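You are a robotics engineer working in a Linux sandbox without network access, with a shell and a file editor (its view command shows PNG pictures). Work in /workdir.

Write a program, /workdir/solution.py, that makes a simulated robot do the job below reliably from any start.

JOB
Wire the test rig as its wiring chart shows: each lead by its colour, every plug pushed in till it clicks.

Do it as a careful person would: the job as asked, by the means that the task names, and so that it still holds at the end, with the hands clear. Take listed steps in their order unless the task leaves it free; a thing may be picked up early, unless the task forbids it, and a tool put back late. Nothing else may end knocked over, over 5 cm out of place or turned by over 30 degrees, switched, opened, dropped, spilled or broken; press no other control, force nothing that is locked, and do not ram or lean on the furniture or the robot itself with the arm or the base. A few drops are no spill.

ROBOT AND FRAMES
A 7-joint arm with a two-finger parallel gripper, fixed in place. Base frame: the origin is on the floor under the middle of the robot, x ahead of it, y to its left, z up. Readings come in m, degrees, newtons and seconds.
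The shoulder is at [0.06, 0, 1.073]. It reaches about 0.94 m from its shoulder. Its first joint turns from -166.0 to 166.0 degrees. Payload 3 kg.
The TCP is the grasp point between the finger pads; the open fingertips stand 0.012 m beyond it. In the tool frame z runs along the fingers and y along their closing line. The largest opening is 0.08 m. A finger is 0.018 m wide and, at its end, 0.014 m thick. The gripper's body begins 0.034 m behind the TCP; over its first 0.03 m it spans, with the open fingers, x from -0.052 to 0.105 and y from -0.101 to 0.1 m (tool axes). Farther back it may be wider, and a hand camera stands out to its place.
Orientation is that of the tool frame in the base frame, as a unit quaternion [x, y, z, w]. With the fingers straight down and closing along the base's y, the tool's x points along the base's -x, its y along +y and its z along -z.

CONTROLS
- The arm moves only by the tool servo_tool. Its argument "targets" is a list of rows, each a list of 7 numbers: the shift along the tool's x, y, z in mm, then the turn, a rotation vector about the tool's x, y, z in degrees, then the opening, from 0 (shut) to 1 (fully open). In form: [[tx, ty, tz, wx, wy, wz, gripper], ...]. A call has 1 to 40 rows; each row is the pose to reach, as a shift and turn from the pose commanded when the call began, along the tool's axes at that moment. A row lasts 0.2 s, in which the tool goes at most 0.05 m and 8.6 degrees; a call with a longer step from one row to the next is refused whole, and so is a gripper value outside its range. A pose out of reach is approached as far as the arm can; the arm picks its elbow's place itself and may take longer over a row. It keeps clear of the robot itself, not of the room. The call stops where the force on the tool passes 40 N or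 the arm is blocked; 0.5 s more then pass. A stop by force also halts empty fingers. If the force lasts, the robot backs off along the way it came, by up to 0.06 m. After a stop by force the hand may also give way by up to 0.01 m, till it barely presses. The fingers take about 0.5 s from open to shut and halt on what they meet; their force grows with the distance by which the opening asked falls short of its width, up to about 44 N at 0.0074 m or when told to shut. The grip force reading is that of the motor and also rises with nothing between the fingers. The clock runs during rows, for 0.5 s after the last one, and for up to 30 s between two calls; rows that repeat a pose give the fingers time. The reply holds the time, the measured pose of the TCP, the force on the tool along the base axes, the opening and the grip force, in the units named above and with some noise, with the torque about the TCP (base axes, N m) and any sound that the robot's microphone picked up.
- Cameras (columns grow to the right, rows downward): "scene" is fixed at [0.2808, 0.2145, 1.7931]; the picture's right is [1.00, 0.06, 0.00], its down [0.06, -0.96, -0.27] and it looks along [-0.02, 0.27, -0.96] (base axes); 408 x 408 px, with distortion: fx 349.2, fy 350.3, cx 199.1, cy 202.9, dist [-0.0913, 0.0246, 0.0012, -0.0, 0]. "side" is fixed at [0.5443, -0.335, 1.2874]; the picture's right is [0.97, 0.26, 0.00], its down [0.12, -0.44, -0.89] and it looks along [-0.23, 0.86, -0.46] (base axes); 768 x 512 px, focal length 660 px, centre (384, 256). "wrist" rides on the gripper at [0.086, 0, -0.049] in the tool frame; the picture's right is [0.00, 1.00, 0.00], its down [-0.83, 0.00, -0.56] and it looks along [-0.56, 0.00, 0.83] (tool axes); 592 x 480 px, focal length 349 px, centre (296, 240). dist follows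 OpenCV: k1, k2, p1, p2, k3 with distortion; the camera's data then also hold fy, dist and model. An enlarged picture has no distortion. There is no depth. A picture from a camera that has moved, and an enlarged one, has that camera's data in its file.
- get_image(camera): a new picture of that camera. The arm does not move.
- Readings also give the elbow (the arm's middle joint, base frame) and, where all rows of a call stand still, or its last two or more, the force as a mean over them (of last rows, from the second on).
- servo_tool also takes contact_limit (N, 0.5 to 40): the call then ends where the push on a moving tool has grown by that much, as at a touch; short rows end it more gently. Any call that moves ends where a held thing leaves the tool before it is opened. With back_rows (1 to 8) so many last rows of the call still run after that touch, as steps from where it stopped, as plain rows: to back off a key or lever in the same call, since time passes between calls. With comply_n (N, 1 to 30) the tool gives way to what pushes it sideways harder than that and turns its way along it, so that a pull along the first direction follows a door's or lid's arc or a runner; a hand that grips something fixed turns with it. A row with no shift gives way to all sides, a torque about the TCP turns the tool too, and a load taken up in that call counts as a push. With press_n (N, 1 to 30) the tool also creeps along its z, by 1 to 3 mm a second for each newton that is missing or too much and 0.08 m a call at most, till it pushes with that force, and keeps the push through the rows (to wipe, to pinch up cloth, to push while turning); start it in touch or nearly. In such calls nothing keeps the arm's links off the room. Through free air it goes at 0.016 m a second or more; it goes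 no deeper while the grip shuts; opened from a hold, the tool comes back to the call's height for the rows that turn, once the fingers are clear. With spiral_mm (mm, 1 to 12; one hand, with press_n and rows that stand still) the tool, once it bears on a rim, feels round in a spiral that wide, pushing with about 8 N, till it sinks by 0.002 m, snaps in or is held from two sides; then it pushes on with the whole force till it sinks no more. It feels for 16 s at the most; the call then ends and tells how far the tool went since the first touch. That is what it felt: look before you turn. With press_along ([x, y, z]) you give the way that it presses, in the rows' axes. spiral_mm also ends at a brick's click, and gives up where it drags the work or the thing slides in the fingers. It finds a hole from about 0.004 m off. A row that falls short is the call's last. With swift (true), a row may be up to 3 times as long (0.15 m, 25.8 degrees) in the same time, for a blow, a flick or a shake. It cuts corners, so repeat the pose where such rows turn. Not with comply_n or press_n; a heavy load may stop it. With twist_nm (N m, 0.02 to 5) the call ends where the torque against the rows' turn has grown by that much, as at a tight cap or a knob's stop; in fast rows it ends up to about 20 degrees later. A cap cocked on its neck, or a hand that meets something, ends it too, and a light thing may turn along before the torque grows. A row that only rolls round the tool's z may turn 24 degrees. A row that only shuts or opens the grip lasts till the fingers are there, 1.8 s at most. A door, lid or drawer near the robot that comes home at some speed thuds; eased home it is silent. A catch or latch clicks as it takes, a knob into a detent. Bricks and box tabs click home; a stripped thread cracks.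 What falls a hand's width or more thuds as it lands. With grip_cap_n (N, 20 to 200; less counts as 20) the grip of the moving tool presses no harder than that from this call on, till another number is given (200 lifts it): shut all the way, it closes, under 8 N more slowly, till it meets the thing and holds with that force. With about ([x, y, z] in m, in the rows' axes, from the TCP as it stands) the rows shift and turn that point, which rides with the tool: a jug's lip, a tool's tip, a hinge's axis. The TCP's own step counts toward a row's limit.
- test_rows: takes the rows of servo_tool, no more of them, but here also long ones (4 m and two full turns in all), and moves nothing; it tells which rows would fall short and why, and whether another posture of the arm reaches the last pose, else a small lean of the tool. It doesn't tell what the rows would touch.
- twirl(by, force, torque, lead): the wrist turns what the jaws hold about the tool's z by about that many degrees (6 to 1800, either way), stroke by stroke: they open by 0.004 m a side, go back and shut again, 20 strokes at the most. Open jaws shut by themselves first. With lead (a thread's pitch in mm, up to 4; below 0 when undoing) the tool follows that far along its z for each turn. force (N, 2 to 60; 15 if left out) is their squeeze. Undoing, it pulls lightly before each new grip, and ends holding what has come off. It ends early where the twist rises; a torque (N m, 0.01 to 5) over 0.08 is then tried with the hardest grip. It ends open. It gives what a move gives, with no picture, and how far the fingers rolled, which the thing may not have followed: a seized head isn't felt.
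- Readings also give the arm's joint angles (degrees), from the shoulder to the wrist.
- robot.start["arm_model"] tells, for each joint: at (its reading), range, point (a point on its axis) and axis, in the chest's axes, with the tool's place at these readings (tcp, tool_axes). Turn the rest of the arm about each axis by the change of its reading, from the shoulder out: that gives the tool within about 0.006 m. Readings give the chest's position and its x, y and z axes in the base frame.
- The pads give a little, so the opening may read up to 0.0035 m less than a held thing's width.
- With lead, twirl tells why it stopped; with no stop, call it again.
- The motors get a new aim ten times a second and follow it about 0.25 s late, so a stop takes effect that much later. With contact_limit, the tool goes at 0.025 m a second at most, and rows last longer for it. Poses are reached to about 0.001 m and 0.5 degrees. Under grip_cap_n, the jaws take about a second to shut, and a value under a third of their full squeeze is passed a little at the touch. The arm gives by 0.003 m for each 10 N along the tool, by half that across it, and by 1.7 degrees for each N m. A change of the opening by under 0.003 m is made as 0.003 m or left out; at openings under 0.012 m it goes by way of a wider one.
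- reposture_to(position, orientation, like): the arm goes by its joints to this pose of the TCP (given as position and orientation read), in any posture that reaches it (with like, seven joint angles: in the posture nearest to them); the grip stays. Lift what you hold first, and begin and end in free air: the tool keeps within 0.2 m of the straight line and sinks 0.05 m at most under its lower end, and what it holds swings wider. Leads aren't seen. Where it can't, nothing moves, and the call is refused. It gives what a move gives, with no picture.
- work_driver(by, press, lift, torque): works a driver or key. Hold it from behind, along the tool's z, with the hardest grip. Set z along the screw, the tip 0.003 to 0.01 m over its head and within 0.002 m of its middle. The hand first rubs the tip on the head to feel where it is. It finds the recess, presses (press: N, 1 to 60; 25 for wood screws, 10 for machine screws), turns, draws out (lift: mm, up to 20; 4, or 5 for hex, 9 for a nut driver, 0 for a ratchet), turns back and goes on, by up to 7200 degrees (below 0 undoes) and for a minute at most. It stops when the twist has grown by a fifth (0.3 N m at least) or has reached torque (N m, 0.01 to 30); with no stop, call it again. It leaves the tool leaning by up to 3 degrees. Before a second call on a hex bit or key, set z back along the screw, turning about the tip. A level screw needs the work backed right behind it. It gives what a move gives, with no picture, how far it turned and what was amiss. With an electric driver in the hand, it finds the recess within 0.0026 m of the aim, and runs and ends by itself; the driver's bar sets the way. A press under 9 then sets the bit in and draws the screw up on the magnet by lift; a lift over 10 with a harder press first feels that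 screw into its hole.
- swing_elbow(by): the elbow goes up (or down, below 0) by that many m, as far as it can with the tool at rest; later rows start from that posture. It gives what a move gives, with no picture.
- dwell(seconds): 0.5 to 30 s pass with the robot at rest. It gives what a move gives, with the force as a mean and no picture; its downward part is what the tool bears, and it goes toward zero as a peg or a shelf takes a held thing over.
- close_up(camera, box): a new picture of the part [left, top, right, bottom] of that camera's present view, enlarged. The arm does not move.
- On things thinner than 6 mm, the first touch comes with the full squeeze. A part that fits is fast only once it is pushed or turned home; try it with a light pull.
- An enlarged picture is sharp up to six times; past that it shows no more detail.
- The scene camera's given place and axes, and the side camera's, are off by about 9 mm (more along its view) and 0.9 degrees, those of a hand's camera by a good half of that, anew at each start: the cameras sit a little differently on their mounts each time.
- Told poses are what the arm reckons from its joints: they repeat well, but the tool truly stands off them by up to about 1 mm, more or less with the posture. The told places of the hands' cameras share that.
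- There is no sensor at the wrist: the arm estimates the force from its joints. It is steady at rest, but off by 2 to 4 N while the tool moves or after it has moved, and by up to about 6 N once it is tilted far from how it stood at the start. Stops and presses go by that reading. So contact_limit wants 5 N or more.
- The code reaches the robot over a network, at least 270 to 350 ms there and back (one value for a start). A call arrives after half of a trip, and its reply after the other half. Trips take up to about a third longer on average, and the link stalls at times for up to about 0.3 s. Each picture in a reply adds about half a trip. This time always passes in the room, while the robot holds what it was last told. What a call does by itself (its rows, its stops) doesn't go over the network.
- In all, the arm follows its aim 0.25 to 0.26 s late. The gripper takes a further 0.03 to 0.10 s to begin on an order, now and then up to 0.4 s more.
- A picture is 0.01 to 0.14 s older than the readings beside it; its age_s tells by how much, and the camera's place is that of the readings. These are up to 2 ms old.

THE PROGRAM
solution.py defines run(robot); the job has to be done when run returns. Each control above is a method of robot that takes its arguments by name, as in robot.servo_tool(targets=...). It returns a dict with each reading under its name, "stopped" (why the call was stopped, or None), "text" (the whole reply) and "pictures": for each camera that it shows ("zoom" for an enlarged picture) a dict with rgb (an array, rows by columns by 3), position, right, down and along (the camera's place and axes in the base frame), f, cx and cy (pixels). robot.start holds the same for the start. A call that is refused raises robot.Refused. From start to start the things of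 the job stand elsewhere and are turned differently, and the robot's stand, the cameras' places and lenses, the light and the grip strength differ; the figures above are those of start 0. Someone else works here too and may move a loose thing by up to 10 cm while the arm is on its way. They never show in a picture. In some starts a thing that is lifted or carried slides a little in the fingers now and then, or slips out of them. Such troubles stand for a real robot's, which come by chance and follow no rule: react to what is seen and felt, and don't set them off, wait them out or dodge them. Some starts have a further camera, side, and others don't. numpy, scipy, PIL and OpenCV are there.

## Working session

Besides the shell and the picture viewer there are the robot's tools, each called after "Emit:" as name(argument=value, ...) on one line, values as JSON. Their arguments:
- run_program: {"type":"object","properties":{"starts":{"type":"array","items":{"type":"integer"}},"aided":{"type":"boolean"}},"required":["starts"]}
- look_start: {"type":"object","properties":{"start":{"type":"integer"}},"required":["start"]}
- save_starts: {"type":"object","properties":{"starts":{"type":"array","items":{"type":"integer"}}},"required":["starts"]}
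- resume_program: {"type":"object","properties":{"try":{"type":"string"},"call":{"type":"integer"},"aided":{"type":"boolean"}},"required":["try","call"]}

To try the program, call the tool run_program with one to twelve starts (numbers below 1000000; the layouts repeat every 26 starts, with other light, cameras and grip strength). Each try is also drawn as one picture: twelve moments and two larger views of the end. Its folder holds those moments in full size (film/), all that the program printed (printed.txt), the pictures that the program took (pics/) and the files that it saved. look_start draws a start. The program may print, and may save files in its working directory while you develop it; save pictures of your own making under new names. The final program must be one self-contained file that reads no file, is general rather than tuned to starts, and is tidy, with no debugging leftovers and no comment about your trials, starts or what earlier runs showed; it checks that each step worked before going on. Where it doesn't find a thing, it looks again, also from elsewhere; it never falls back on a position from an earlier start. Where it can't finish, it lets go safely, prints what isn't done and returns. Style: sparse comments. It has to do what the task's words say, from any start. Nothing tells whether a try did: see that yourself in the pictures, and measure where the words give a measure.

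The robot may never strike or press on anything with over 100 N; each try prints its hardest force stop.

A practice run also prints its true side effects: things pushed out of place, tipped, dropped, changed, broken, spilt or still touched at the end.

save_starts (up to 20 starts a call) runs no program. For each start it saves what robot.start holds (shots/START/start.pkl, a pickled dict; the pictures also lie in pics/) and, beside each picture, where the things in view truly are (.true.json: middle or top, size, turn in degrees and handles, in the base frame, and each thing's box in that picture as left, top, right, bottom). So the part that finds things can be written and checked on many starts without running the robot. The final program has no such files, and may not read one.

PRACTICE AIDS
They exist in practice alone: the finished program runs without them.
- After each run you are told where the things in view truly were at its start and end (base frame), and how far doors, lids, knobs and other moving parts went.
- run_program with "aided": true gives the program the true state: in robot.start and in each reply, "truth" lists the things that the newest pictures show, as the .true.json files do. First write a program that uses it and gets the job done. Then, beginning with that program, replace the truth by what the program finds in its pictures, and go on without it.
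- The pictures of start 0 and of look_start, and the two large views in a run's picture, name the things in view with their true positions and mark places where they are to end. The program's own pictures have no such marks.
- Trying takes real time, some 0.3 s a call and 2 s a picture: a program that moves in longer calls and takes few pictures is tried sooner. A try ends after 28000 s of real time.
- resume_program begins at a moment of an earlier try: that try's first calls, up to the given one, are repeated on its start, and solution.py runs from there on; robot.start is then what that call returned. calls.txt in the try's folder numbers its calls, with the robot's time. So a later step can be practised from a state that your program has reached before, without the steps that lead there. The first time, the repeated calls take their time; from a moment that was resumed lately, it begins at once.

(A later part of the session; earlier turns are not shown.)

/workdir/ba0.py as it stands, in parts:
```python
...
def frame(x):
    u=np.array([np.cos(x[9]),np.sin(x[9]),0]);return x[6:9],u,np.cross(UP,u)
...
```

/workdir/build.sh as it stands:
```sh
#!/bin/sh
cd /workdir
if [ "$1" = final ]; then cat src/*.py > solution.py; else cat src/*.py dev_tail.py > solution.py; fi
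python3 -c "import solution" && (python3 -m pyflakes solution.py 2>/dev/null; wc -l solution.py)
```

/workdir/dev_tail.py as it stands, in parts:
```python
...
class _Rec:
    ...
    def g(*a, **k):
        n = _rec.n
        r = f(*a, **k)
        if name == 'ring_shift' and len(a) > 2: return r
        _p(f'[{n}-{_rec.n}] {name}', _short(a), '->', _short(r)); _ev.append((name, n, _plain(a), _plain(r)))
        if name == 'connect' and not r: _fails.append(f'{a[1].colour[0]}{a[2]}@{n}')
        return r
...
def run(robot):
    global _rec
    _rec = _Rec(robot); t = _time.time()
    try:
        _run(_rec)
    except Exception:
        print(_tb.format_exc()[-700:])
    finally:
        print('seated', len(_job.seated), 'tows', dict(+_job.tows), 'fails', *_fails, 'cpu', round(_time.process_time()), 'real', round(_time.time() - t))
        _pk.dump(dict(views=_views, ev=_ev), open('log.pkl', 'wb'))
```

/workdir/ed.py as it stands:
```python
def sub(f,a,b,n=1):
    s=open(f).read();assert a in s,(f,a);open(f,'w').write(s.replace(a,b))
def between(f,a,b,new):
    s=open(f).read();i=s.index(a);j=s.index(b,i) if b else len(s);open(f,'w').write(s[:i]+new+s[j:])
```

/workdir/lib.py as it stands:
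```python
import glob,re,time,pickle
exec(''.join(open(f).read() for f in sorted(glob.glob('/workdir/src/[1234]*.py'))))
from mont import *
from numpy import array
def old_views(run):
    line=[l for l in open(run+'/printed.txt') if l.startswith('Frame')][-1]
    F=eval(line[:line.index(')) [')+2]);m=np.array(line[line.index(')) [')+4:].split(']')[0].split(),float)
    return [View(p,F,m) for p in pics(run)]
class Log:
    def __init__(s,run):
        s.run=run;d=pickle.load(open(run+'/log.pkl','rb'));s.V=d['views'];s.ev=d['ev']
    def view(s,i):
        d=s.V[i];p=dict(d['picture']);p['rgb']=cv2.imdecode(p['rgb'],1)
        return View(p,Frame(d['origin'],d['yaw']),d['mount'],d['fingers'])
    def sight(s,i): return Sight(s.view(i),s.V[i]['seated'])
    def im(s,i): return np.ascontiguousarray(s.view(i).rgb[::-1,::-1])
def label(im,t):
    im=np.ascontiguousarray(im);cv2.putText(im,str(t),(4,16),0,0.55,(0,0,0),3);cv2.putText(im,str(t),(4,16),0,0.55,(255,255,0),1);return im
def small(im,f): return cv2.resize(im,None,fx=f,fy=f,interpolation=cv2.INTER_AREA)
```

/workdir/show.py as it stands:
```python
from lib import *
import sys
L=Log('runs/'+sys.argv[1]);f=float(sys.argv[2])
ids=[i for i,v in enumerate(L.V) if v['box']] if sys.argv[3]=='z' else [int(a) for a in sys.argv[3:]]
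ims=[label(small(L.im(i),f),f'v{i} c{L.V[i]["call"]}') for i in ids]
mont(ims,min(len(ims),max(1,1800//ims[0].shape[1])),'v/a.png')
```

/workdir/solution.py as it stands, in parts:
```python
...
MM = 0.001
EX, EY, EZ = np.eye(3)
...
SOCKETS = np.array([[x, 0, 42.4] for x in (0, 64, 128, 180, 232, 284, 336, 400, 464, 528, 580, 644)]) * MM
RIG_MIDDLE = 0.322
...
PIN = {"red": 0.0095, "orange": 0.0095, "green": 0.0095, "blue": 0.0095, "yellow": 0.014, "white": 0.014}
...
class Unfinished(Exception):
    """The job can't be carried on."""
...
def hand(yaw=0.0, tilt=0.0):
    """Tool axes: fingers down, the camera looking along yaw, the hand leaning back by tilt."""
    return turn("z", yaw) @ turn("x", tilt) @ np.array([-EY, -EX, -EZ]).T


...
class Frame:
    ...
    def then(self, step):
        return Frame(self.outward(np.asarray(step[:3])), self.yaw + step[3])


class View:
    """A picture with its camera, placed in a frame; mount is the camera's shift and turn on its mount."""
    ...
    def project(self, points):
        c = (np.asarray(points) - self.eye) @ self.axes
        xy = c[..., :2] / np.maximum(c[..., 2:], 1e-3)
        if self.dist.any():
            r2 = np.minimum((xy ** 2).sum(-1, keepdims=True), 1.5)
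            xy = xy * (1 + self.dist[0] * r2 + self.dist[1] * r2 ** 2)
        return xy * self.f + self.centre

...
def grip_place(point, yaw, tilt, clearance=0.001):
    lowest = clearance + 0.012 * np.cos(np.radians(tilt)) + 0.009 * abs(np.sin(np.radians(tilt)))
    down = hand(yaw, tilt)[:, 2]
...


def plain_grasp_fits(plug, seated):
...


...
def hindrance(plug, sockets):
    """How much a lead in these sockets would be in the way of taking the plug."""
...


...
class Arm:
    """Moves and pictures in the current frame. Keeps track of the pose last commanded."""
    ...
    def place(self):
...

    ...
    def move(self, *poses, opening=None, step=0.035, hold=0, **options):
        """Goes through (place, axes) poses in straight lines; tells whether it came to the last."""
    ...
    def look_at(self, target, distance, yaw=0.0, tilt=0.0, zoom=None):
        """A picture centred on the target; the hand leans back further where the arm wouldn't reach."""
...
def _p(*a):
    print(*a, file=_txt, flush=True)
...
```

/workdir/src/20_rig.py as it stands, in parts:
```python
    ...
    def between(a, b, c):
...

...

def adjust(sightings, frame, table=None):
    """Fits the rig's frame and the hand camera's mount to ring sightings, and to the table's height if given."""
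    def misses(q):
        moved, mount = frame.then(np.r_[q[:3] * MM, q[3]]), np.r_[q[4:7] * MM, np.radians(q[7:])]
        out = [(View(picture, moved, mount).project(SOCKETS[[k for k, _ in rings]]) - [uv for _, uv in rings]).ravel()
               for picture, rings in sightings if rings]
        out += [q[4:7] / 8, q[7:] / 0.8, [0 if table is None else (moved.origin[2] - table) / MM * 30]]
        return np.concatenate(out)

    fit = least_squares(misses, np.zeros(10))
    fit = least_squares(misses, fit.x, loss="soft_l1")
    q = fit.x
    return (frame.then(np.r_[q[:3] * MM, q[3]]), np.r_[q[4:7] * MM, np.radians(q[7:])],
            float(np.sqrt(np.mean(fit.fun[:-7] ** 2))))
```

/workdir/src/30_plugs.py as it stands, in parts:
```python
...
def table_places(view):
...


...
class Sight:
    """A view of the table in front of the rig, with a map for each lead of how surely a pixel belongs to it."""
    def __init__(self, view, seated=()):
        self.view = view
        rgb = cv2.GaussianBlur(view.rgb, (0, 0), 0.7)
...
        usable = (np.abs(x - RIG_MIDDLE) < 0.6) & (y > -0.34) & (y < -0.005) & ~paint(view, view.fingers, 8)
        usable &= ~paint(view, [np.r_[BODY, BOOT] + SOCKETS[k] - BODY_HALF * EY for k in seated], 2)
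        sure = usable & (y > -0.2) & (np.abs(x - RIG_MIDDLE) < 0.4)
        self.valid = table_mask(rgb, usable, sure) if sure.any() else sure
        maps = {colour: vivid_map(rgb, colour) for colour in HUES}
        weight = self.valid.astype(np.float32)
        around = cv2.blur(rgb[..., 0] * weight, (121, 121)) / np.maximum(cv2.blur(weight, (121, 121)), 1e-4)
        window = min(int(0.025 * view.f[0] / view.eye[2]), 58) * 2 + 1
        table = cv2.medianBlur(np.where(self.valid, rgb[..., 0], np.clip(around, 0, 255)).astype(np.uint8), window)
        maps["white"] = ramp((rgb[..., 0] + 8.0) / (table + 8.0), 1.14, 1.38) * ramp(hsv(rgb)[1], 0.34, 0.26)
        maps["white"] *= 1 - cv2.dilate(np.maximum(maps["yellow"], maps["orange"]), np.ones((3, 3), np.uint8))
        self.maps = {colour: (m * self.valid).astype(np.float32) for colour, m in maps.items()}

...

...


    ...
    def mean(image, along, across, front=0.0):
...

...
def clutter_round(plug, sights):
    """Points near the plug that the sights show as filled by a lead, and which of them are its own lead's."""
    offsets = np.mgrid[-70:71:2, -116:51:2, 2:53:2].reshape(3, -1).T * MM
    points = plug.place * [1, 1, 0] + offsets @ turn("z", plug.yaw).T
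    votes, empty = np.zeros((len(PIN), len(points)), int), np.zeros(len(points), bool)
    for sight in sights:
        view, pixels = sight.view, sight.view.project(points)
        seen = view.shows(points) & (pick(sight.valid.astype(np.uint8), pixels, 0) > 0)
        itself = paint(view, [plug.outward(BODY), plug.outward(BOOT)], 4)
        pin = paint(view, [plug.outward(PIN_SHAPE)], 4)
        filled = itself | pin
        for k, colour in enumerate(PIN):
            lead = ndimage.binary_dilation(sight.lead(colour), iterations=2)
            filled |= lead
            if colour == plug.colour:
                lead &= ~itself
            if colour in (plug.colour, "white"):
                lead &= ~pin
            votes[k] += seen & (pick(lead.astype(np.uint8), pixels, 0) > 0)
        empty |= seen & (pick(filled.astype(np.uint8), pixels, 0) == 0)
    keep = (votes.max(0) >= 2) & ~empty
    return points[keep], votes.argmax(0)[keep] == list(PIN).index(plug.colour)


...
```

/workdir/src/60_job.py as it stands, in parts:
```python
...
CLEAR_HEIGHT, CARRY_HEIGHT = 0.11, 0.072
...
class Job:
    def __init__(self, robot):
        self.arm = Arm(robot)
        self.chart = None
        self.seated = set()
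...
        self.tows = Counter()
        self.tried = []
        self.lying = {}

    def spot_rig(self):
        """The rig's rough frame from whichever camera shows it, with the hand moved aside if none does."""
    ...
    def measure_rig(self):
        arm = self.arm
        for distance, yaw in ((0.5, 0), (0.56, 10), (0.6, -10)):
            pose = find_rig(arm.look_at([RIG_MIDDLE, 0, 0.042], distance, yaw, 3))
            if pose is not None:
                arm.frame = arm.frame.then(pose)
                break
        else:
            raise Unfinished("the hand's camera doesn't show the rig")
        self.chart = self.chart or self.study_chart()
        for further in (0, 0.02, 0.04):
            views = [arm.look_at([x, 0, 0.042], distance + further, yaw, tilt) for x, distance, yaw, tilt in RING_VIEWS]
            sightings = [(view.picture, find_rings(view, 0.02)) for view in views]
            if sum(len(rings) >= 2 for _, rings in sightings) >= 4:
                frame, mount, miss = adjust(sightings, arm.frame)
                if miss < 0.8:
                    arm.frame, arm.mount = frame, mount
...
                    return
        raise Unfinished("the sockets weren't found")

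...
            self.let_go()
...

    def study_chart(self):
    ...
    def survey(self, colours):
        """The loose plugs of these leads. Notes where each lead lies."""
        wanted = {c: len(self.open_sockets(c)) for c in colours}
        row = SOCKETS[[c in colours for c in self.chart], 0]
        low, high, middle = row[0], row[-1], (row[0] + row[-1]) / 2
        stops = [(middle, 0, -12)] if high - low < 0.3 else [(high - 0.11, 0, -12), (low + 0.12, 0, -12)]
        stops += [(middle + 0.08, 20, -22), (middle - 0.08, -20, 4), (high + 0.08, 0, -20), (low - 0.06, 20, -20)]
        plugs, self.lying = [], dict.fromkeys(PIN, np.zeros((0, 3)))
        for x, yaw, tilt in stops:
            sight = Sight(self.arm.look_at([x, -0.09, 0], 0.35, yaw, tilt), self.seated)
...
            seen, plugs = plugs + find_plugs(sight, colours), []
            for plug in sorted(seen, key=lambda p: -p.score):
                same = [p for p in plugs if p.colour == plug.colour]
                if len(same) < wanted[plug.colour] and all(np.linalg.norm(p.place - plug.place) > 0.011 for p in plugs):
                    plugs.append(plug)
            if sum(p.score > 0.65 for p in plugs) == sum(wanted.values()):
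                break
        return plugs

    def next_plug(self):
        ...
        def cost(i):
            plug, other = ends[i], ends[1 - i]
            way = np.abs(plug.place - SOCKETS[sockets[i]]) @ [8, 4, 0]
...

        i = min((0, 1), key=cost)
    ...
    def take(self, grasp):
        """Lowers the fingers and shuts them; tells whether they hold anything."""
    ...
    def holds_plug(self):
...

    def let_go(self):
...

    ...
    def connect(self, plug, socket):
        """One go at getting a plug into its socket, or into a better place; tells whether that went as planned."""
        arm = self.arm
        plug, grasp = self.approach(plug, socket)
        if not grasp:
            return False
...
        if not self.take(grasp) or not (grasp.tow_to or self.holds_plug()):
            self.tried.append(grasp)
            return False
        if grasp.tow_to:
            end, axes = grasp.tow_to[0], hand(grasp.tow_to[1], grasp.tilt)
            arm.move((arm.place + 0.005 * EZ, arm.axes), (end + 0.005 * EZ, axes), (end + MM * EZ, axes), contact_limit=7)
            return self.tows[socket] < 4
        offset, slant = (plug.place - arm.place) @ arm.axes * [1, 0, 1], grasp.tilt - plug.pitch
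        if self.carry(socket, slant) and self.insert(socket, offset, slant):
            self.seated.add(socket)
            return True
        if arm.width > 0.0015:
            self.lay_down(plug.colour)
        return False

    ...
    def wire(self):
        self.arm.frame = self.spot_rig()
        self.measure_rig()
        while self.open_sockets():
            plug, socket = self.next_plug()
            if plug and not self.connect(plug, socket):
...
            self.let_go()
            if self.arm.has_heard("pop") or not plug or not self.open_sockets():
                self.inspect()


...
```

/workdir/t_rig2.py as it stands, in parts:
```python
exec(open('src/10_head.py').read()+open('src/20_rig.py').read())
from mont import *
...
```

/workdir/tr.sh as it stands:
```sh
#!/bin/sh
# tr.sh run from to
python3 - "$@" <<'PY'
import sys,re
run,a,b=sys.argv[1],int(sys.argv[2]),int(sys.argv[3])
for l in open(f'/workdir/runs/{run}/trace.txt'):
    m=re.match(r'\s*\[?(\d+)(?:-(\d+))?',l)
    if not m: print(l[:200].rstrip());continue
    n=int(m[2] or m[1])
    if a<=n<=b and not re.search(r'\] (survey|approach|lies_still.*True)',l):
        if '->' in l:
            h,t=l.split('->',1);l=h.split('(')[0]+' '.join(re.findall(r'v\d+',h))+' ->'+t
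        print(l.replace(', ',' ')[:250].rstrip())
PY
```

```bash
cd /workdir && python3 - <<'E'
from ed import *
f='src/60_job.py'
r='src/20_rig.py'
s=open(r).read()
if 'def adjust(sightings, frame):' in s:
    between(r,'def adjust(',None,'''def adjust(sightings, frame, table=None):
    """Fits the rig's frame and the hand camera's mount to ring sightings, and to the table's height if given."""
    def misses(q):
        moved, mount = frame.then(np.r_[q[:3] * MM, q[3]]), np.r_[q[4:7] * MM, np.radians(q[7:])]
        out = [(View(picture, moved, mount).project(SOCKETS[[k for k, _ in rings]]) - [uv for _, uv in rings]).ravel()
               for picture, rings in sightings if rings]
        out += [q[4:7] / 8, q[7:] / 0.8, [0 if table is None else (moved.origin[2] - table) / MM * 30]]
        return np.concatenate(out)

    fit = least_squares(misses, np.zeros(10))
    fit = least_squares(misses, fit.x, loss="soft_l1")
    q = fit.x
    return (frame.then(np.r_[q[:3] * MM, q[3]]), np.r_[q[4:7] * MM, np.radians(q[7:])],
            float(np.sqrt(np.mean(fit.fun[:-7] ** 2))))


''')
sub('src/30_plugs.py','''        x, y, _ = np.moveaxis(table_places(view), -1, 0)
''','''        self.places = table_places(view)
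        x, y, _ = np.moveaxis(self.places, -1, 0)
''')
sub('src/30_plugs.py','''        self.maps = {colour: (m * self.valid).astype(np.float32) for colour, m in maps.items()}
''','''        self.maps = {colour: (m * self.valid).astype(np.float32) for colour, m in maps.items()}

    def lead(self, colour):
        return ndimage.binary_erosion(self.maps[colour] > 0.5)

    def bare_spot(self, near):
        """The place round this one that is farthest from all leads."""
        room = ndimage.distance_transform_edt(self.valid & ~np.any([self.lead(c) for c in PIN], 0))
        room *= (np.abs(self.places - near) < [0.1, 0.05, 1]).all(2)
        return self.places[np.unravel_index(room.argmax(), room.shape)]
''')
sub('src/30_plugs.py','ndimage.binary_dilation(ndimage.binary_erosion(sight.maps[colour] > 0.5), iterations=2)','ndimage.binary_dilation(sight.lead(colour), iterations=2)')
sub(f,'''            places = table_places(sight.view)
            for colour, lead in sight.maps.items():
                self.lying[colour] = np.r_[self.lying[colour], places[ndimage.binary_erosion(lead > 0.5)][::3]]
''','''            for colour in PIN:
                self.lying[colour] = np.r_[self.lying[colour], sight.places[sight.lead(colour)][::3]]
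''')
sub(f,'''                    arm.frame, arm.mount = frame, mount
                    return
        raise Unfinished("the sockets weren't found")
''','''                    arm.frame, arm.mount = frame, mount
                    arm.frame, arm.mount, _ = adjust(sightings, frame, self.feel_table())
                    return
        raise Unfinished("the sockets weren't found")

    def feel_table(self):
        """The table's height in the base frame, from light touches on bare spots; None if it wasn't felt."""
        arm, axes, heights = self.arm, hand(0, 4), []
        for x in (RIG_MIDDLE + 0.12, RIG_MIDDLE - 0.12):
            spot = Sight(arm.look_at([x, -0.11, 0], 0.28, 0, -12)).bare_spot([x, -0.14, 0])
            touch = grip_place(spot, 0, 4, 0)
            if arm.move(([*touch[:2], CLEAR_HEIGHT], axes), (touch + 0.02 * EZ, axes), opening=0.002):
                arm.move((touch - 0.011 * EZ, axes), step=0.001, contact_limit=6)
                if arm.reply["stopped"] and abs(arm.place[2] - touch[2]) < 0.008:
                    heights.append(arm.frame.origin[2] + arm.place[2] - touch[2])
            self.let_go()
        return min(heights, default=None)
''')
sub(f,'''            failed = sum(np.linalg.norm(g.place - plug.place) < 0.02 for g in self.tried)
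            return way + failed + hindrance(other, [sockets[i]]) - plain_grasp_fits(plug, self.seated) - 2 * plug.score
''','''            ease = plain_grasp_fits(plug, self.seated) + 2 * plug.score
            return way + self.failures[sockets[i]] + hindrance(other, [sockets[i]]) - ease
''')
sub(f,'''        if not self.take(grasp) or not (grasp.tow_to or self.holds_plug()):
            self.tried.append(grasp)
            return False
        if grasp.tow_to:
            self.tows[socket] += 1
''','''        self.tows[socket] += bool(grasp.tow_to)
        if not self.take(grasp) or not (grasp.tow_to or self.holds_plug()):
            self.tried.append(grasp)
            return False
        if grasp.tow_to:
''')
sub(f,'''                self.failures[plug.colour] += 1
''','''                self.failures.update([plug.colour, socket])
''')
sub(f,'''        self.failures = Counter()
''','''        self.failures = Counter()  # by colour and by socket
''')
sub('dev_tail.py',"dict(_job.tows)","dict(+_job.tows)")
E
./build.sh
cat > x_cal.py <<'E'

def _cal(robot):
    job = Job(robot)
    job.arm.frame = job.spot_rig()
    _adj = adjust
    def adj(*a):
        r = _adj(*a); print((r[0].origin * 1000).round(1), round(r[0].yaw, 2), (r[1][:3] * 1000).round(1), round(r[2], 2)); return r
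    globals()['adjust'] = adj
    job.measure_rig()
_run = _cal
E
cat x_cal.py >> solution.py
```

```text
1366 solution.py
```

Emit:
run_program(starts=[2,19,10], aided=true)

```text
start 2: the program ran to its end; ended at 53 s after 26 calls; force stops 0; side effects: none; picture: runs/012_start2/film.png
truly, at the start (base frame, m): blue lead middle [0.028, 0.596, 0.742]; blue plug middle [0.047, 0.695, 0.746], turned -26.0 degrees; blue plug middle [0.094, 0.672, 0.746], turned -26.0 degrees; yellow lead middle [0.138, 0.565, 0.743]; yellow plug middle [0.193, 0.652, 0.746], turned -47.0 degrees; yellow plug middle [0.229, 0.614, 0.746], turned -47.0 degrees; white lead middle [0.192, 0.478, 0.743]; white plug middle [0.26, 0.556, 0.746], turned -56.0 degrees; white plug middle [0.289, 0.512, 0.746], turned -56.0 degrees; green lead middle [0.3, 0.465, 0.743]; green plug middle [0.367, 0.546, 0.746], turned -62.0 degrees; green plug middle [0.392, 0.5, 0.746], turned -62.0 degrees; orange lead middle [0.416, 0.352, 0.743]; orange plug middle [0.433, 0.452, 0.746], turned -24.0 degrees; orange plug middle [0.48, 0.43, 0.746], turned -24.0 degrees; red lead middle [0.43, 0.193, 0.742]
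truly, at the end (base frame, m): blue lead middle [0.028, 0.596, 0.742]; blue plug middle [0.047, 0.695, 0.746], turned -26.0 degrees; blue plug middle [0.094, 0.672, 0.746], turned -26.0 degrees; yellow lead middle [0.138, 0.565, 0.743]; yellow plug middle [0.193, 0.652, 0.746], turned -47.0 degrees; yellow plug middle [0.229, 0.614, 0.746], turned -47.0 degrees; white lead middle [0.192, 0.478, 0.743]; white plug middle [0.26, 0.556, 0.746], turned -56.0 degrees; white plug middle [0.289, 0.512, 0.746], turned -56.0 degrees; green lead middle [0.3, 0.465, 0.743]; green plug middle [0.367, 0.546, 0.746], turned -62.0 degrees; green plug middle [0.392, 0.5, 0.746], turned -62.0 degrees; orange lead middle [0.416, 0.352, 0.743]; orange plug middle [0.433, 0.452, 0.746], turned -24.0 degrees; orange plug middle [0.48, 0.43, 0.746], turned -24.0 degrees; red lead middle [0.43, 0.193, 0.742]
[170.5 811.8 744.6] -44.96 [3.6 0.2 9.7] 0.37
[170.6 811.9 739.9] -44.98 [ 3.5 -3.3 12.7] 0.36
seated 0 tows {} fails cpu 2 real 33

start 19: the program ran to its end; ended at 48 s after 26 calls; force stops 0; side effects: none; picture: runs/012_start19/film.png
truly, at the start (base frame, m): blue lead middle [-0.029, 0.627, 0.741]; blue plug middle [0.05, 0.689, 0.746], turned -67.0 degrees; blue plug middle [0.07, 0.641, 0.746], turned -67.0 degrees; yellow lead middle [0.137, 0.632, 0.743]; yellow plug middle [0.169, 0.73, 0.746], turned -32.0 degrees; yellow plug middle [0.213, 0.703, 0.746], turned -32.0 degrees; white lead middle [0.267, 0.455, 0.743]; white plug middle [0.268, 0.557, 0.746], turned -15.0 degrees; white plug middle [0.318, 0.544, 0.746], turned -15.0 degrees; green lead middle [0.354, 0.35, 0.743]; green plug middle [0.355, 0.45, 0.746], turned -17.0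 degrees; green plug middle [0.406, 0.436, 0.746], turned -15.0 degrees; orange lead middle [0.355, 0.279, 0.746]; orange plug middle [0.435, 0.351, 0.747], turned -55.0 degrees; orange plug middle [0.43, 0.322, 0.746], turned -45.0 degrees; red lead middle [0.418, 0.234, 0.743]
truly, at the end (base frame, m): blue lead middle [-0.029, 0.627, 0.741]; blue plug middle [0.05, 0.689, 0.746], turned -67.0 degrees; blue plug middle [0.07, 0.641, 0.746], turned -67.0 degrees; yellow lead middle [0.137, 0.632, 0.743]; yellow plug middle [0.169, 0.73, 0.746], turned -32.0 degrees; yellow plug middle [0.213, 0.703, 0.746], turned -32.0 degrees; white lead middle [0.267, 0.455, 0.743]; white plug middle [0.268, 0.557, 0.746], turned -15.0 degrees; white plug middle [0.318, 0.544, 0.746], turned -15.0 degrees; green lead middle [0.354, 0.35, 0.743]; green plug middle [0.355, 0.45, 0.746], turned -17.0 degrees; green plug middle [0.406, 0.436, 0.746], turned -15.0 degrees; orange lead middle [0.355, 0.279, 0.746]; orange plug middle [0.435, 0.351, 0.747], turned -55.0 degrees; orange plug middle [0.43, 0.322, 0.746], turned -45.0 degrees; red lead middle [0.418, 0.234, 0.743]
[168.9 811.8 739.4] -44.89 [ 3.9  0.8 -6.9] 0.23
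[168.9 811.8 739.5] -44.89 [ 3.9  0.9 -7. ] 0.23
seated 0 tows {} fails cpu 2 real 31

start 10: the program ran to its end; ended at 51 s after 26 calls; force stops 0; side effects: none; picture: runs/012_start10/film.png
truly, at the start (base frame, m): blue lead middle [0.575, 0.483, 0.743]; blue plug middle [0.672, 0.512, 0.746], turned -88.0 degrees; blue plug middle [0.674, 0.46, 0.746], turned -88.0 degrees; yellow lead middle [0.544, 0.399, 0.743]; yellow plug middle [0.652, 0.411, 0.746], turned -93.0 degrees; yellow plug middle [0.634, 0.373, 0.746], turned -90.0 degrees; white lead middle [0.584, 0.304, 0.743]; white plug middle [0.688, 0.309, 0.746], turned -100.0 degrees; white plug middle [0.675, 0.259, 0.746], turned -102.0 degrees; green lead middle [0.535, 0.136, 0.743]; green plug middle [0.628, 0.175, 0.746], turned -82.0 degrees; green plug middle [0.635, 0.123, 0.746], turned -82.0 degrees; orange lead middle [0.566, -0.014, 0.744]; orange plug middle [0.665, 0.034, 0.746], turned -73.0 degrees; orange plug middle [0.657, -0.023, 0.747], turned -76.0 degrees; red lead middle [0.58, -0.094, 0.744]
truly, at the end (base frame, m): blue lead middle [0.575, 0.483, 0.743]; blue plug middle [0.672, 0.512, 0.746], turned -88.0 degrees; blue plug middle [0.674, 0.46, 0.746], turned -88.0 degrees; yellow lead middle [0.544, 0.399, 0.743]; yellow plug middle [0.652, 0.411, 0.746], turned -93.0 degrees; yellow plug middle [0.634, 0.373, 0.746], turned -90.0 degrees; white lead middle [0.584, 0.304, 0.743]; white plug middle [0.688, 0.309, 0.746], turned -100.0 degrees; white plug middle [0.675, 0.259, 0.746], turned -102.0 degrees; green lead middle [0.535, 0.136, 0.743]; green plug middle [0.628, 0.175, 0.746], turned -82.0 degrees; green plug middle [0.635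, 0.123, 0.746], turned -82.0 degrees; orange lead middle [0.566, -0.014, 0.744]; orange plug middle [0.665, 0.034, 0.746], turned -73.0 degrees; orange plug middle [0.657, -0.023, 0.747], turned -76.0 degrees; red lead middle [0.58, -0.094, 0.744]
[744.9 503.8 740.8] -90.04 [ 1.6 -1.1  2. ] 0.24
[744.9 503.8 740.2] -90.04 [ 1.6 -1.6  2.4] 0.25
seated 0 tows {} fails cpu 2 real 33
```

```bash
cd /workdir && ./build.sh && cat > x_drop.py <<'E'

_carry = Job.carry
_dropped = set()
def _carry2(self, socket, slant):
    arm = self.arm
    rng = np.random.default_rng(int(abs(arm.frame.origin.sum()) * 1e7) + socket)
    if socket in _dropped or rng.random() < 0.4:
        return _carry(self, socket, slant)
    _dropped.add(socket)
    def move(*poses, **k):
        t = rng.uniform(1.2, 4); i = int(t)
        p = np.array(poses[i][0]) + (t - i) * (np.array(poses[i + 1][0]) - poses[i][0])
        Arm.move(arm, *poses[:i + 1], (p, poses[i + 1][1] if t - i > 0.5 else poses[i][1]), **k)
        Arm.move(arm, opening=0.02, hold=2); Arm.move(arm, opening=0, hold=2)
        _p('   ', _rec.n, 'DROP', round(t, 2))
        return False
    arm.move = move
    try:
        return _carry(self, socket, slant)
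    finally:
        del arm.move
Job.carry = _carry2
E
cat x_drop.py >> solution.py
```

```text
1366 solution.py
```

Emit:
run_program(starts=[2,14,17,18,20,23], aided=true)

```text
start 2: the program ran to its end; ended at 1217 s after 609 calls; force stops 0; side effects: none; picture: runs/013_start2/film.png
truly, at the start (base frame, m): blue lead middle [0.028, 0.596, 0.742]; blue plug middle [0.047, 0.695, 0.746], turned -26.0 degrees; blue plug middle [0.094, 0.672, 0.746], turned -26.0 degrees; yellow lead middle [0.138, 0.565, 0.743]; yellow plug middle [0.193, 0.652, 0.746], turned -47.0 degrees; yellow plug middle [0.229, 0.614, 0.746], turned -47.0 degrees; white lead middle [0.192, 0.478, 0.743]; white plug middle [0.26, 0.556, 0.746], turned -56.0 degrees; white plug middle [0.289, 0.512, 0.746], turned -56.0 degrees; green lead middle [0.3, 0.465, 0.743]; green plug middle [0.367, 0.546, 0.746], turned -62.0 degrees; green plug middle [0.392, 0.5, 0.746], turned -62.0 degrees; orange lead middle [0.416, 0.352, 0.743]; orange plug middle [0.433, 0.452, 0.746], turned -24.0 degrees; orange plug middle [0.48, 0.43, 0.746], turned -24.0 degrees; red lead middle [0.43, 0.193, 0.742]
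truly, at the end (base frame, m): blue lead middle [0.14, 0.691, 0.763]; blue plug middle [0.16, 0.802, 0.782], turned -46.0 degrees; blue plug middle [0.251, 0.712, 0.782], turned -45.0 degrees; yellow lead middle [0.18, 0.65, 0.761]; yellow plug middle [0.207, 0.759, 0.782], turned -45.0 degrees; yellow plug middle [0.289, 0.676, 0.782], turned -45.0 degrees; white lead middle [0.323, 0.515, 0.761]; white plug middle [0.326, 0.64, 0.782], turned -45.0 degrees; white plug middle [0.445, 0.521, 0.782], turned -45.0 degrees; green lead middle [0.361, 0.478, 0.762]; green plug middle [0.361, 0.602, 0.782], turned -45.0 degrees; green plug middle [0.488, 0.474, 0.782], turned -47.0 degrees; orange lead middle [0.404, 0.437, 0.762]; orange plug middle [0.398, 0.565, 0.782], turned -44.0 degrees; orange plug middle [0.534, 0.429, 0.782], turned -45.0 degrees; red lead middle [0.526, 0.303, 0.762]
seated 12 tows {5: 4, 8: 1, 4: 1, 7: 1} fails o9@30 r10@95 r11@115 g5@180 g8@195 g5@233 y3@253 y1@273 w7@392 b0@431 b2@449 g5@563 cpu 147 real 1571

start 14: the program ran to its end; ended at 1225 s after 605 calls; force stops 0; side effects: none; picture: runs/013_start14/film.png
truly, at the start (base frame, m): blue lead middle [0.119, 0.632, 0.743]; blue plug middle [0.14, 0.731, 0.746], turned -27.0 degrees; blue plug middle [0.186, 0.707, 0.746], turned -27.0 degrees; yellow lead middle [0.154, 0.45, 0.742]; yellow plug middle [0.225, 0.525, 0.747], turned -59.0 degrees; yellow plug middle [0.253, 0.48, 0.746], turned -58.0 degrees; white lead middle [0.222, 0.533, 0.743]; white plug middle [0.309, 0.588, 0.746], turned -73.0 degrees; white plug middle [0.324, 0.538, 0.746], turned -73.0 degrees; green lead middle [0.362, 0.305, 0.743]; green plug middle [0.39, 0.418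, 0.746], turned -20.0 degrees; green plug middle [0.426, 0.362, 0.746], turned -26.0 degrees; orange lead middle [0.474, 0.285, 0.743]; orange plug middle [0.52, 0.371, 0.746], turned -44.0 degrees; orange plug middle [0.563, 0.339, 0.746], turned -44.0 degrees; red lead middle [0.513, 0.156, 0.743]
truly, at the end (base frame, m): blue lead middle [0.175, 0.656, 0.762]; blue plug middle [0.195, 0.767, 0.782], turned -46.0 degrees; blue plug middle [0.286, 0.677, 0.782], turned -46.0 degrees; yellow lead middle [0.223, 0.662, 0.774]; yellow plug middle [0.243, 0.723, 0.782], turned 134.0 degrees; yellow plug middle [0.324, 0.641, 0.782], turned -46.0 degrees; white lead middle [0.354, 0.483, 0.761]; white plug middle [0.362, 0.604, 0.782], turned -44.0 degrees; white plug middle [0.48, 0.486, 0.782], turned -45.0 degrees; green lead middle [0.398, 0.441, 0.76]; green plug middle [0.397, 0.566, 0.782], turned -45.0 degrees; green plug middle [0.523, 0.439, 0.782], turned -46.0 degrees; orange lead middle [0.44, 0.4, 0.765]; orange plug middle [0.433, 0.529, 0.782], turned -44.0 degrees; orange plug middle [0.569, 0.394, 0.782], turned -45.0 degrees; red lead middle [0.56, 0.268, 0.762]
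seated 12 tows {9: 1, 2: 1, 3: 1, 1: 4} fails g8@30 w7@94 w4@114 o9@178 r10@260 r11@280 b0@341 b2@375 y3@451 y1@490 y1@501 y1@514 y1@532 y1@560 cpu 132 real 1542

start 17: the program ran to its end; ended at 932 s after 464 calls; force stops 0; side effects: none; picture: runs/013_start17/film.png
truly, at the start (base frame, m): blue lead middle [-0.004, 0.718, 0.743]; blue plug middle [0.074, 0.782, 0.746], turned -66.0 degrees; blue plug middle [0.095, 0.734, 0.746], turned -66.0 degrees; yellow lead middle [0.12, 0.599, 0.743]; yellow plug middle [0.168, 0.69, 0.746], turned -43.0 degrees; yellow plug middle [0.207, 0.655, 0.746], turned -43.0 degrees; white lead middle [0.245, 0.509, 0.743]; white plug middle [0.249, 0.612, 0.746], turned -17.0 degrees; white plug middle [0.299, 0.596, 0.746], turned -17.0 degrees; green lead middle [0.337, 0.432, 0.743]; green plug middle [0.392, 0.517, 0.746], turned -48.0 degrees; green plug middle [0.427, 0.478, 0.746], turned -48.0 degrees; orange lead middle [0.424, 0.344, 0.743]; orange plug middle [0.469, 0.435, 0.746], turned -41.0 degrees; orange plug middle [0.508, 0.4, 0.746], turned -41.0 degrees; red lead middle [0.405, 0.208, 0.742]
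truly, at the end (base frame, m): blue lead middle [0.14, 0.69, 0.764]; blue plug middle [0.16, 0.802, 0.782], turned -45.0 degrees; blue plug middle [0.251, 0.712, 0.782], turned -45.0 degrees; yellow lead middle [0.18, 0.65, 0.761]; yellow plug middle [0.207, 0.759, 0.782], turned -45.0 degrees; yellow plug middle [0.289, 0.677, 0.782], turned -45.0 degrees; white lead middle [0.321, 0.516, 0.761]; white plug middle [0.326, 0.64, 0.782], turned -45.0 degrees; white plug middle [0.445, 0.521, 0.782], turned -45.0 degrees; green lead middle [0.364, 0.475, 0.76]; green plug middle [0.361, 0.601, 0.782], turned -45.0 degrees; green plug middle [0.488, 0.474, 0.782], turned -45.0 degrees; orange lead middle [0.403, 0.442, 0.767]; orange plug middle [0.398, 0.565, 0.782], turned -45.0 degrees; orange plug middle [0.534, 0.429, 0.782], turned -45.0 degrees; red lead middle [0.526, 0.303, 0.763]
seated 12 tows {6: 2} fails w4@95 o9@137 o6@194 r10@252 r11@272 b2@378 b0@396 cpu 98 real 1233

start 18: the program ran to its end; ended at 1175 s after 619 calls; force stops 0; side effects: none; picture: runs/013_start18/film.png
truly, at the start (base frame, m): blue lead middle [0.03, 0.677, 0.743]; blue plug middle [0.084, 0.762, 0.746], turned -48.0 degrees; blue plug middle [0.119, 0.723, 0.746], turned -48.0 degrees; yellow lead middle [0.119, 0.546, 0.743]; yellow plug middle [0.163, 0.639, 0.746], turned -40.0 degrees; yellow plug middle [0.203, 0.606, 0.746], turned -40.0 degrees; white lead middle [0.277, 0.477, 0.744]; white plug middle [0.284, 0.578, 0.746], turned -17.0 degrees; white plug middle [0.331, 0.566, 0.747], turned -20.0 degrees; green lead middle [0.341, 0.43, 0.744]; green plug middle [0.373, 0.522, 0.746], turned -36.0 degrees; green plug middle [0.416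, 0.499, 0.746], turned -32.0 degrees; orange lead middle [0.409, 0.299, 0.743]; orange plug middle [0.46, 0.386, 0.746], turned -45.0 degrees; orange plug middle [0.496, 0.349, 0.746], turned -45.0 degrees; red lead middle [0.442, 0.169, 0.742]
truly, at the end (base frame, m): blue lead middle [0.14, 0.691, 0.763]; blue plug middle [0.16, 0.802, 0.782], turned -45.0 degrees; blue plug middle [0.251, 0.712, 0.782], turned -45.0 degrees; yellow lead middle [0.18, 0.65, 0.762]; yellow plug middle [0.207, 0.759, 0.782], turned -45.0 degrees; yellow plug middle [0.289, 0.677, 0.782], turned -45.0 degrees; white lead middle [0.32, 0.516, 0.762]; white plug middle [0.326, 0.64, 0.782], turned -45.0 degrees; white plug middle [0.445, 0.521, 0.782], turned -45.0 degrees; green lead middle [0.279, 0.491, 0.754]; green plug middle [0.361, 0.6, 0.782], turned -42.0 degrees; green plug middle [0.358, 0.462, 0.747], turned -83.0 degrees; orange lead middle [0.404, 0.435, 0.766]; orange plug middle [0.398, 0.565, 0.783], turned -45.0 degrees; orange plug middle [0.533, 0.429, 0.782], turned -45.0 degrees; red lead middle [0.526, 0.303, 0.763]
Not done: some plugs couldn't be found, taken or pushed home
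seated 11 tows {4: 1, 8: 1, 6: 1} fails w4@48 g8@68 w7@88 g8@206 g8@218 o9@226 o6@264 r11@328 r10@348 y3@410 y1@428 b0@509 g8@553 g8@565 g8@577 g8@589 g8@601 g8@613 cpu 133 real 1464

start 20: the program ran to its end; ended at 875 s after 439 calls; force stops 0; side effects: none; picture: runs/013_start20/film.png
truly, at the start (base frame, m): blue lead middle [0.031, 0.657, 0.743]; blue plug middle [0.057, 0.755, 0.746], turned -30.0 degrees; blue plug middle [0.102, 0.729, 0.746], turned -30.0 degrees; yellow lead middle [0.112, 0.586, 0.743]; yellow plug middle [0.184, 0.66, 0.746], turned -59.0 degrees; yellow plug middle [0.211, 0.615, 0.746], turned -59.0 degrees; white lead middle [0.231, 0.477, 0.743]; white plug middle [0.247, 0.578, 0.746], turned -24.0 degrees; white plug middle [0.295, 0.558, 0.746], turned -24.0 degrees; green lead middle [0.34, 0.421, 0.743]; green plug middle [0.411, 0.492, 0.746], turned -60.0 degrees; green plug middle [0.437, 0.448, 0.746], turned -60.0 degrees; orange lead middle [0.36, 0.299, 0.743]; orange plug middle [0.422, 0.379, 0.746], turned -53.0 degrees; orange plug middle [0.453, 0.337, 0.746], turned -53.0 degrees; red lead middle [0.536, 0.229, 0.743]
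truly, at the end (base frame, m): blue lead middle [0.14, 0.691, 0.763]; blue plug middle [0.16, 0.803, 0.782], turned -46.0 degrees; blue plug middle [0.251, 0.712, 0.782], turned -45.0 degrees; yellow lead middle [0.18, 0.65, 0.761]; yellow plug middle [0.207, 0.759, 0.782], turned -45.0 degrees; yellow plug middle [0.289, 0.677, 0.782], turned -45.0 degrees; white lead middle [0.322, 0.516, 0.762]; white plug middle [0.326, 0.64, 0.782], turned -45.0 degrees; white plug middle [0.445, 0.521, 0.782], turned -45.0 degrees; green lead middle [0.364, 0.476, 0.76]; green plug middle [0.361, 0.601, 0.782], turned -45.0 degrees; green plug middle [0.488, 0.474, 0.782], turned -45.0 degrees; orange lead middle [0.404, 0.435, 0.765]; orange plug middle [0.398, 0.565, 0.782], turned -45.0 degrees; orange plug middle [0.534, 0.429, 0.782], turned -45.0 degrees; red lead middle [0.526, 0.302, 0.762]
seated 12 tows {7: 1} fails o9@30 o6@50 r10@70 g5@111 o6@173 y3@289 y1@307 cpu 99 real 1110

start 23: the program ran to its end; ended at 1062 s after 544 calls; force stops 0; side effects: none; picture: runs/013_start23/film.png
truly, at the start (base frame, m): blue lead middle [-0.036, 0.738, 0.743]; blue plug middle [0.058, 0.773, 0.746], turned -84.0 degrees; blue plug middle [0.064, 0.722, 0.746], turned -84.0 degrees; yellow lead middle [0.098, 0.519, 0.743]; yellow plug middle [0.146, 0.61, 0.746], turned -42.0 degrees; yellow plug middle [0.185, 0.575, 0.746], turned -42.0 degrees; white lead middle [0.199, 0.404, 0.743]; white plug middle [0.23, 0.503, 0.746], turned -32.0 degrees; white plug middle [0.274, 0.475, 0.746], turned -32.0 degrees; green lead middle [0.331, 0.34, 0.743]; green plug middle [0.331, 0.441, 0.746], turned -16.0 degrees; green plug middle [0.381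, 0.427, 0.746], turned -15.0 degrees; orange lead middle [0.384, 0.298, 0.745]; orange plug middle [0.435, 0.38, 0.747], turned -45.0 degrees; orange plug middle [0.465, 0.359, 0.746], turned -41.0 degrees; red lead middle [0.4, 0.232, 0.744]
truly, at the end (base frame, m): blue lead middle [0.105, 0.655, 0.763]; blue plug middle [0.125, 0.767, 0.782], turned -45.0 degrees; blue plug middle [0.216, 0.676, 0.782], turned -45.0 degrees; yellow lead middle [0.145, 0.615, 0.761]; yellow plug middle [0.172, 0.723, 0.782], turned -45.0 degrees; yellow plug middle [0.254, 0.641, 0.782], turned -45.0 degrees; white lead middle [0.282, 0.483, 0.762]; white plug middle [0.291, 0.604, 0.782], turned -45.0 degrees; white plug middle [0.409, 0.486, 0.782], turned -45.0 degrees; green lead middle [0.327, 0.442, 0.76]; green plug middle [0.326, 0.566, 0.782], turned -44.0 degrees; green plug middle [0.453, 0.439, 0.782], turned -45.0 degrees; orange lead middle [0.372, 0.397, 0.766]; orange plug middle [0.363, 0.529, 0.782], turned -44.0 degrees; orange plug middle [0.498, 0.394, 0.782], turned -45.0 degrees; red lead middle [0.48, 0.302, 0.764]
seated 12 tows {7: 1, 10: 4, 2: 1, 0: 1} fails g8@30 o9@160 r10@246 r10@293 r10@311 y3@327 y1@345 b2@422 b0@476 cpu 109 real 1471
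```

```bash
cd /workdir && ./tr.sh 013_start14 488 605 | grep -v " let_go \| take \[" | cut -c1-170
```

```text
[488-490] next_plug  -> (<yellow [291.7 -126.1 6.5] yaw -90.0 pitch 0.0 s 1.00> 1)
[494-494] place_plug v124 v125 -> <yellow [288.1 -126.1 7.2] yaw -90.2 pitch -4.9 s 0.96>
[494-494] plan v124 v125 -> <G [237.2 -122.1 12.9] yaw 118 tilt 4 open 16 TOW ([242.9 -218.8 13.6] 150) cost 1.42>
   495 t993 approach [236.8 -122.1 110.0] F [0.8 1.1 1.3] w 79.8
[496-496] plan v124 v125 v126 -> <G [236.7 -122.0 12.9] yaw -63 tilt 4 open 16 TOW ([284.4 -246.5 13.6] 28.32) cost 1.40>
[496-497] take  -> False
[490-497] connect  -> False
[498-501] next_plug  -> (<yellow [292.9 -125.9 6.5] yaw -90.0 pitch 0.0 s 1.00> 1)
[505-505] place_plug v128 v129 -> <yellow [288.0 -126.4 7.2] yaw -90.1 pitch -5.1 s 0.96>
[505-505] plan v128 v129 -> <G [237.1 -122.3 12.9] yaw 118 tilt 4 open 16 TOW ([242.7 -218.6 13.6] 150) cost 1.46>
   506 t1022 approach [237.0 -122.6 110.3] F [0.7 -0.1 -0.4] w 80.1
[507-507] plan v128 v129 v130 -> <G [237.2 -121.9 12.9] yaw 117 tilt 4 open 16 TOW ([242.4 -218.0 13.6] 150) cost 1.46>
[507-511] take  -> False
[501-511] connect  -> False
[512-514] next_plug  -> (<yellow [288.4 -127.5 6.5] yaw -96.0 pitch 0.0 s 0.97> 1)
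[518-518] place_plug v132 v133 -> <yellow [287.0 -127.5 7.2] yaw -91.1 pitch -4.0 s 0.95>
[518-518] plan v132 v133 -> <G [217.8 -113.5 12.9] yaw 23 tilt 4 open 16 TOW ([274.3 -249.4 13.6] 114.4) cost 1.92>
   519 t1047 approach [216.9 -114.0 110.1] F [2.0 1.2 0.3] w 80.1
[520-520] plan v132 v133 v134 -> <G [280.0 -127.4 16.5] yaw -71 tilt 0 open 26  cost 4.20>
[520-525] take  -> True
   526 t1061 carry [259.7 -134.9 32.2] F [0.5 1.8 -0.7] w 12.0
   527 t1062 carry [259.8 -134.8 32.1] F [0.5 1.7 -0.6] w 20.0
   528 t1064 carry [259.8 -134.8 32.1] F [0.5 1.7 -0.6] w 0.0
    528 DROP 1.23
[525-528] carry  -> False
[514-528] connect  -> False
[530-532] next_plug  -> (<yellow [266.9 -135.5 6.5] yaw -114.0 pitch 0.0 s 1.00> 1)
[536-536] place_plug v136 v137 -> <yellow [264.9 -136.8 11.4] yaw -110.5 pitch 0.1 s 1.00>
[536-536] plan v136 v137 -> <G [265.1 -136.9 14.4] yaw 70 tilt 4 open 28 TOW ([250.0 -179.8 13.6] 150) cost 0.25>
   537 t1082 approach [265.0 -137.2 110.3] F [1.2 0.5 -0.5] w 79.8
[538-538] plan v136 v137 v138 -> <G [268.1 -141.0 14.6] yaw -71 tilt 12 open 22  cost 2.82>
[538-541] take  -> False
[532-541] connect  -> False
[542-544] next_plug  -> (<yellow [267.5 -139.5 6.5] yaw -114.0 pitch 0.0 s 1.00> 1)
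[548-548] place_plug v140 v141 -> <yellow [264.1 -139.6 7.9] yaw -113.5 pitch 2.1 s 0.91>
[548-548] plan v140 v141 -> <G [264.4 -139.9 12.9] yaw 46 tilt 4 open 28 TOW ([249.3 -179.7 13.6] 150) cost 0.76>
   549 t1106 approach [264.3 -139.4 109.6] F [1.1 1.3 -1.3] w 79.3
[550-550] plan v140 v141 v142 -> <G [264.5 -139.8 12.9] yaw 67 tilt 4 open 28 TOW ([249.4 -179.7 13.6] 150) cost 0.59>
[550-555] take  -> True
   556 t1118 connect [262.9 -142.1 20.4] F [-0.1 4.5 0.6] w 14.0  stopped in row 4: the force on the tool changed by
[544-556] connect  -> True
[558-560] next_plug  -> (<yellow [262.6 -144.7 6.5] yaw -114.0 pitch 0.0 s 1.00> 1)
[564-564] place_plug v144 v145 -> <yellow [261.1 -145.2 6.4] yaw -113.2 pitch 0.4 s 0.86>
[564-564] plan v144 v145 -> <G [218.7 -130.2 12.9] yaw 61 tilt 4 open 16 TOW ([245.3 -222.1 13.6] 150) cost 0.77>
   565 t1136 approach [218.2 -130.2 109.8] F [-0.2 1.1 -0.6] w 80.1
[566-566] plan v144 v145 v146 -> <G [214.9 -122.5 12.9] yaw 56 tilt 4 open 16 TOW ([240.9 -227.4 13.6] 150) cost 0.62>
[566-571] take  -> True
   572 t1151 connect [240.9 -227.0 14.5] F [1.3 1.0 0.1] w 2.6
[560-572] connect  -> False
[574-576] next_plug  -> (<yellow [285.3 -194.0 6.5] yaw -96.0 pitch 0.0 s 1.00> 1)
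[580-580] place_plug v148 v149 -> <yellow [282.5 -193.9 7.8] yaw -96.1 pitch 0.9 s 1.00>
[580-580] plan v148 v149 -> <G [279.1 -194.1 14.6] yaw -76 tilt 12 open 26  cost 0.95>
   581 t1170 approach [279.0 -193.7 109.3] F [1.3 0.3 0.7] w 80.1
[582-582] plan v148 v149 v150 -> <G [279.0 -193.8 14.6] yaw -76 tilt 12 open 26  cost 0.94>
[582-587] take  -> True
   588 t1194 carry [64.7 -62.8 49.5] F [0.8 1.9 -0.7] w 12.2
[587-588] carry  -> True
[589-589] fit_held v151 -> <yellow [64.3 -57.2 41.4] yaw -0.9 pitch 0.6 s 0.54>
[589-589] ring_shift v151 -> ([-0.4 0.0 -0.0] 0.8680744)
   590 t1198 insert [64.7 -37.5 50.5] F [0.4 0.8 -1.8] w 12.2
   591 t1201 insert [63.7 -29.2 50.0] F [-0.8 -0.8 -2.3] w 12.2
   592 t1203 press [63.6 -22.7 50.0] F [2.0 -9.8 -0.4] w 12.2
   593 t1205 press [63.6 -18.6 49.8] F [4.2 -17.0 0.6] w 12.2 snap
[591-593] push_home  -> True
[588-593] insert  -> True
[576-593] connect  -> True
[597-597] seat_of v152 -> <blue [-1.2 -13.2 42.4] yaw 0.0 pitch 0.0 s 0.43>
[597-597] seat_of v152 -> <yellow [63.8 -14.2 42.4] yaw 0.0 pitch 0.0 s 0.47>
[597-597] seat_of v152 -> <blue [127.5 -14.0 42.4] yaw 0.0 pitch 0.0 s 0.45>
[599-599] seat_of v153 -> <yellow [179.2 -14.2 42.4] yaw 0.0 pitch 0.0 s 0.52>
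[599-599] seat_of v153 -> <white [232.2 -14.8 42.4] yaw 0.0 pitch 0.0 s 0.48>
[599-599] seat_of v153 -> <green [283.5 -14.5 42.4] yaw 0.0 pitch 0.0 s 0.49>
[601-601] seat_of v154 -> <orange [336.0 -14.2 42.4] yaw 0.0 pitch 0.0 s 0.48>
[601-601] seat_of v154 -> <white [399.8 -14.5 42.4] yaw 0.0 pitch 0.0 s 0.45>
[601-601] seat_of v154 -> <green [463.3 -13.5 42.4] yaw 0.0 pitch 0.0 s 0.44>
[603-603] seat_of v155 -> <orange [528.0 -14.2 42.4] yaw 0.0 pitch 0.0 s 0.45>
[603-603] seat_of v155 -> <red [579.8 -14.2 42.4] yaw 0.0 pitch 0.0 s 0.46>
[603-603] seat_of v155 -> <red [644.2 -14.5 42.4] yaw 0.0 pitch 0.0 s 0.46>
[595-603] inspect  -> None
[0-603] wire  -> None
```

```bash
cd /workdir && ./tr.sh 013_start14 496 498 | cut -c1-250;./tr.sh 013_start14 508 511;  python3 show.py 013_start14 0.75 123 126 130 134 138 142 146 150 151 152 153 156
```

```text
[496-496] plan v124 v125 v126 -> <G [236.7 -122.0 12.9] yaw -63 tilt 4 open 16 TOW ([284.4 -246.5 13.6] 28.32) cost 1.40>
   497 t1000 take [233.5 -123.4 77.3] F [1.3 0.2 -0.6] w 16.1
[496-497] take  -> False
[490-497] connect  -> False
   498 t1002 let_go [231.6 -123.8 109.6] F [0.6 1.8 -1.1] w 16.1
   508 t1026 take [240.4 -120.4 72.4] F [0.8 1.4 -0.8] w 15.6
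   509 t1027 take [238.7 -121.2 42.3] F [1.6 1.8 -0.9] w 15.6
   510 t1029 take [238.0 -122.1 20.9] F [0.9 2.3 -0.4] w 15.6
   511 t1031 take [237.6 -121.1 17.0] F [0.5 1.9 1.4] w 15.6  stopped in row 5: the force on the tool changed by
[507-511] take  -> False
[501-511] connect  -> False
```

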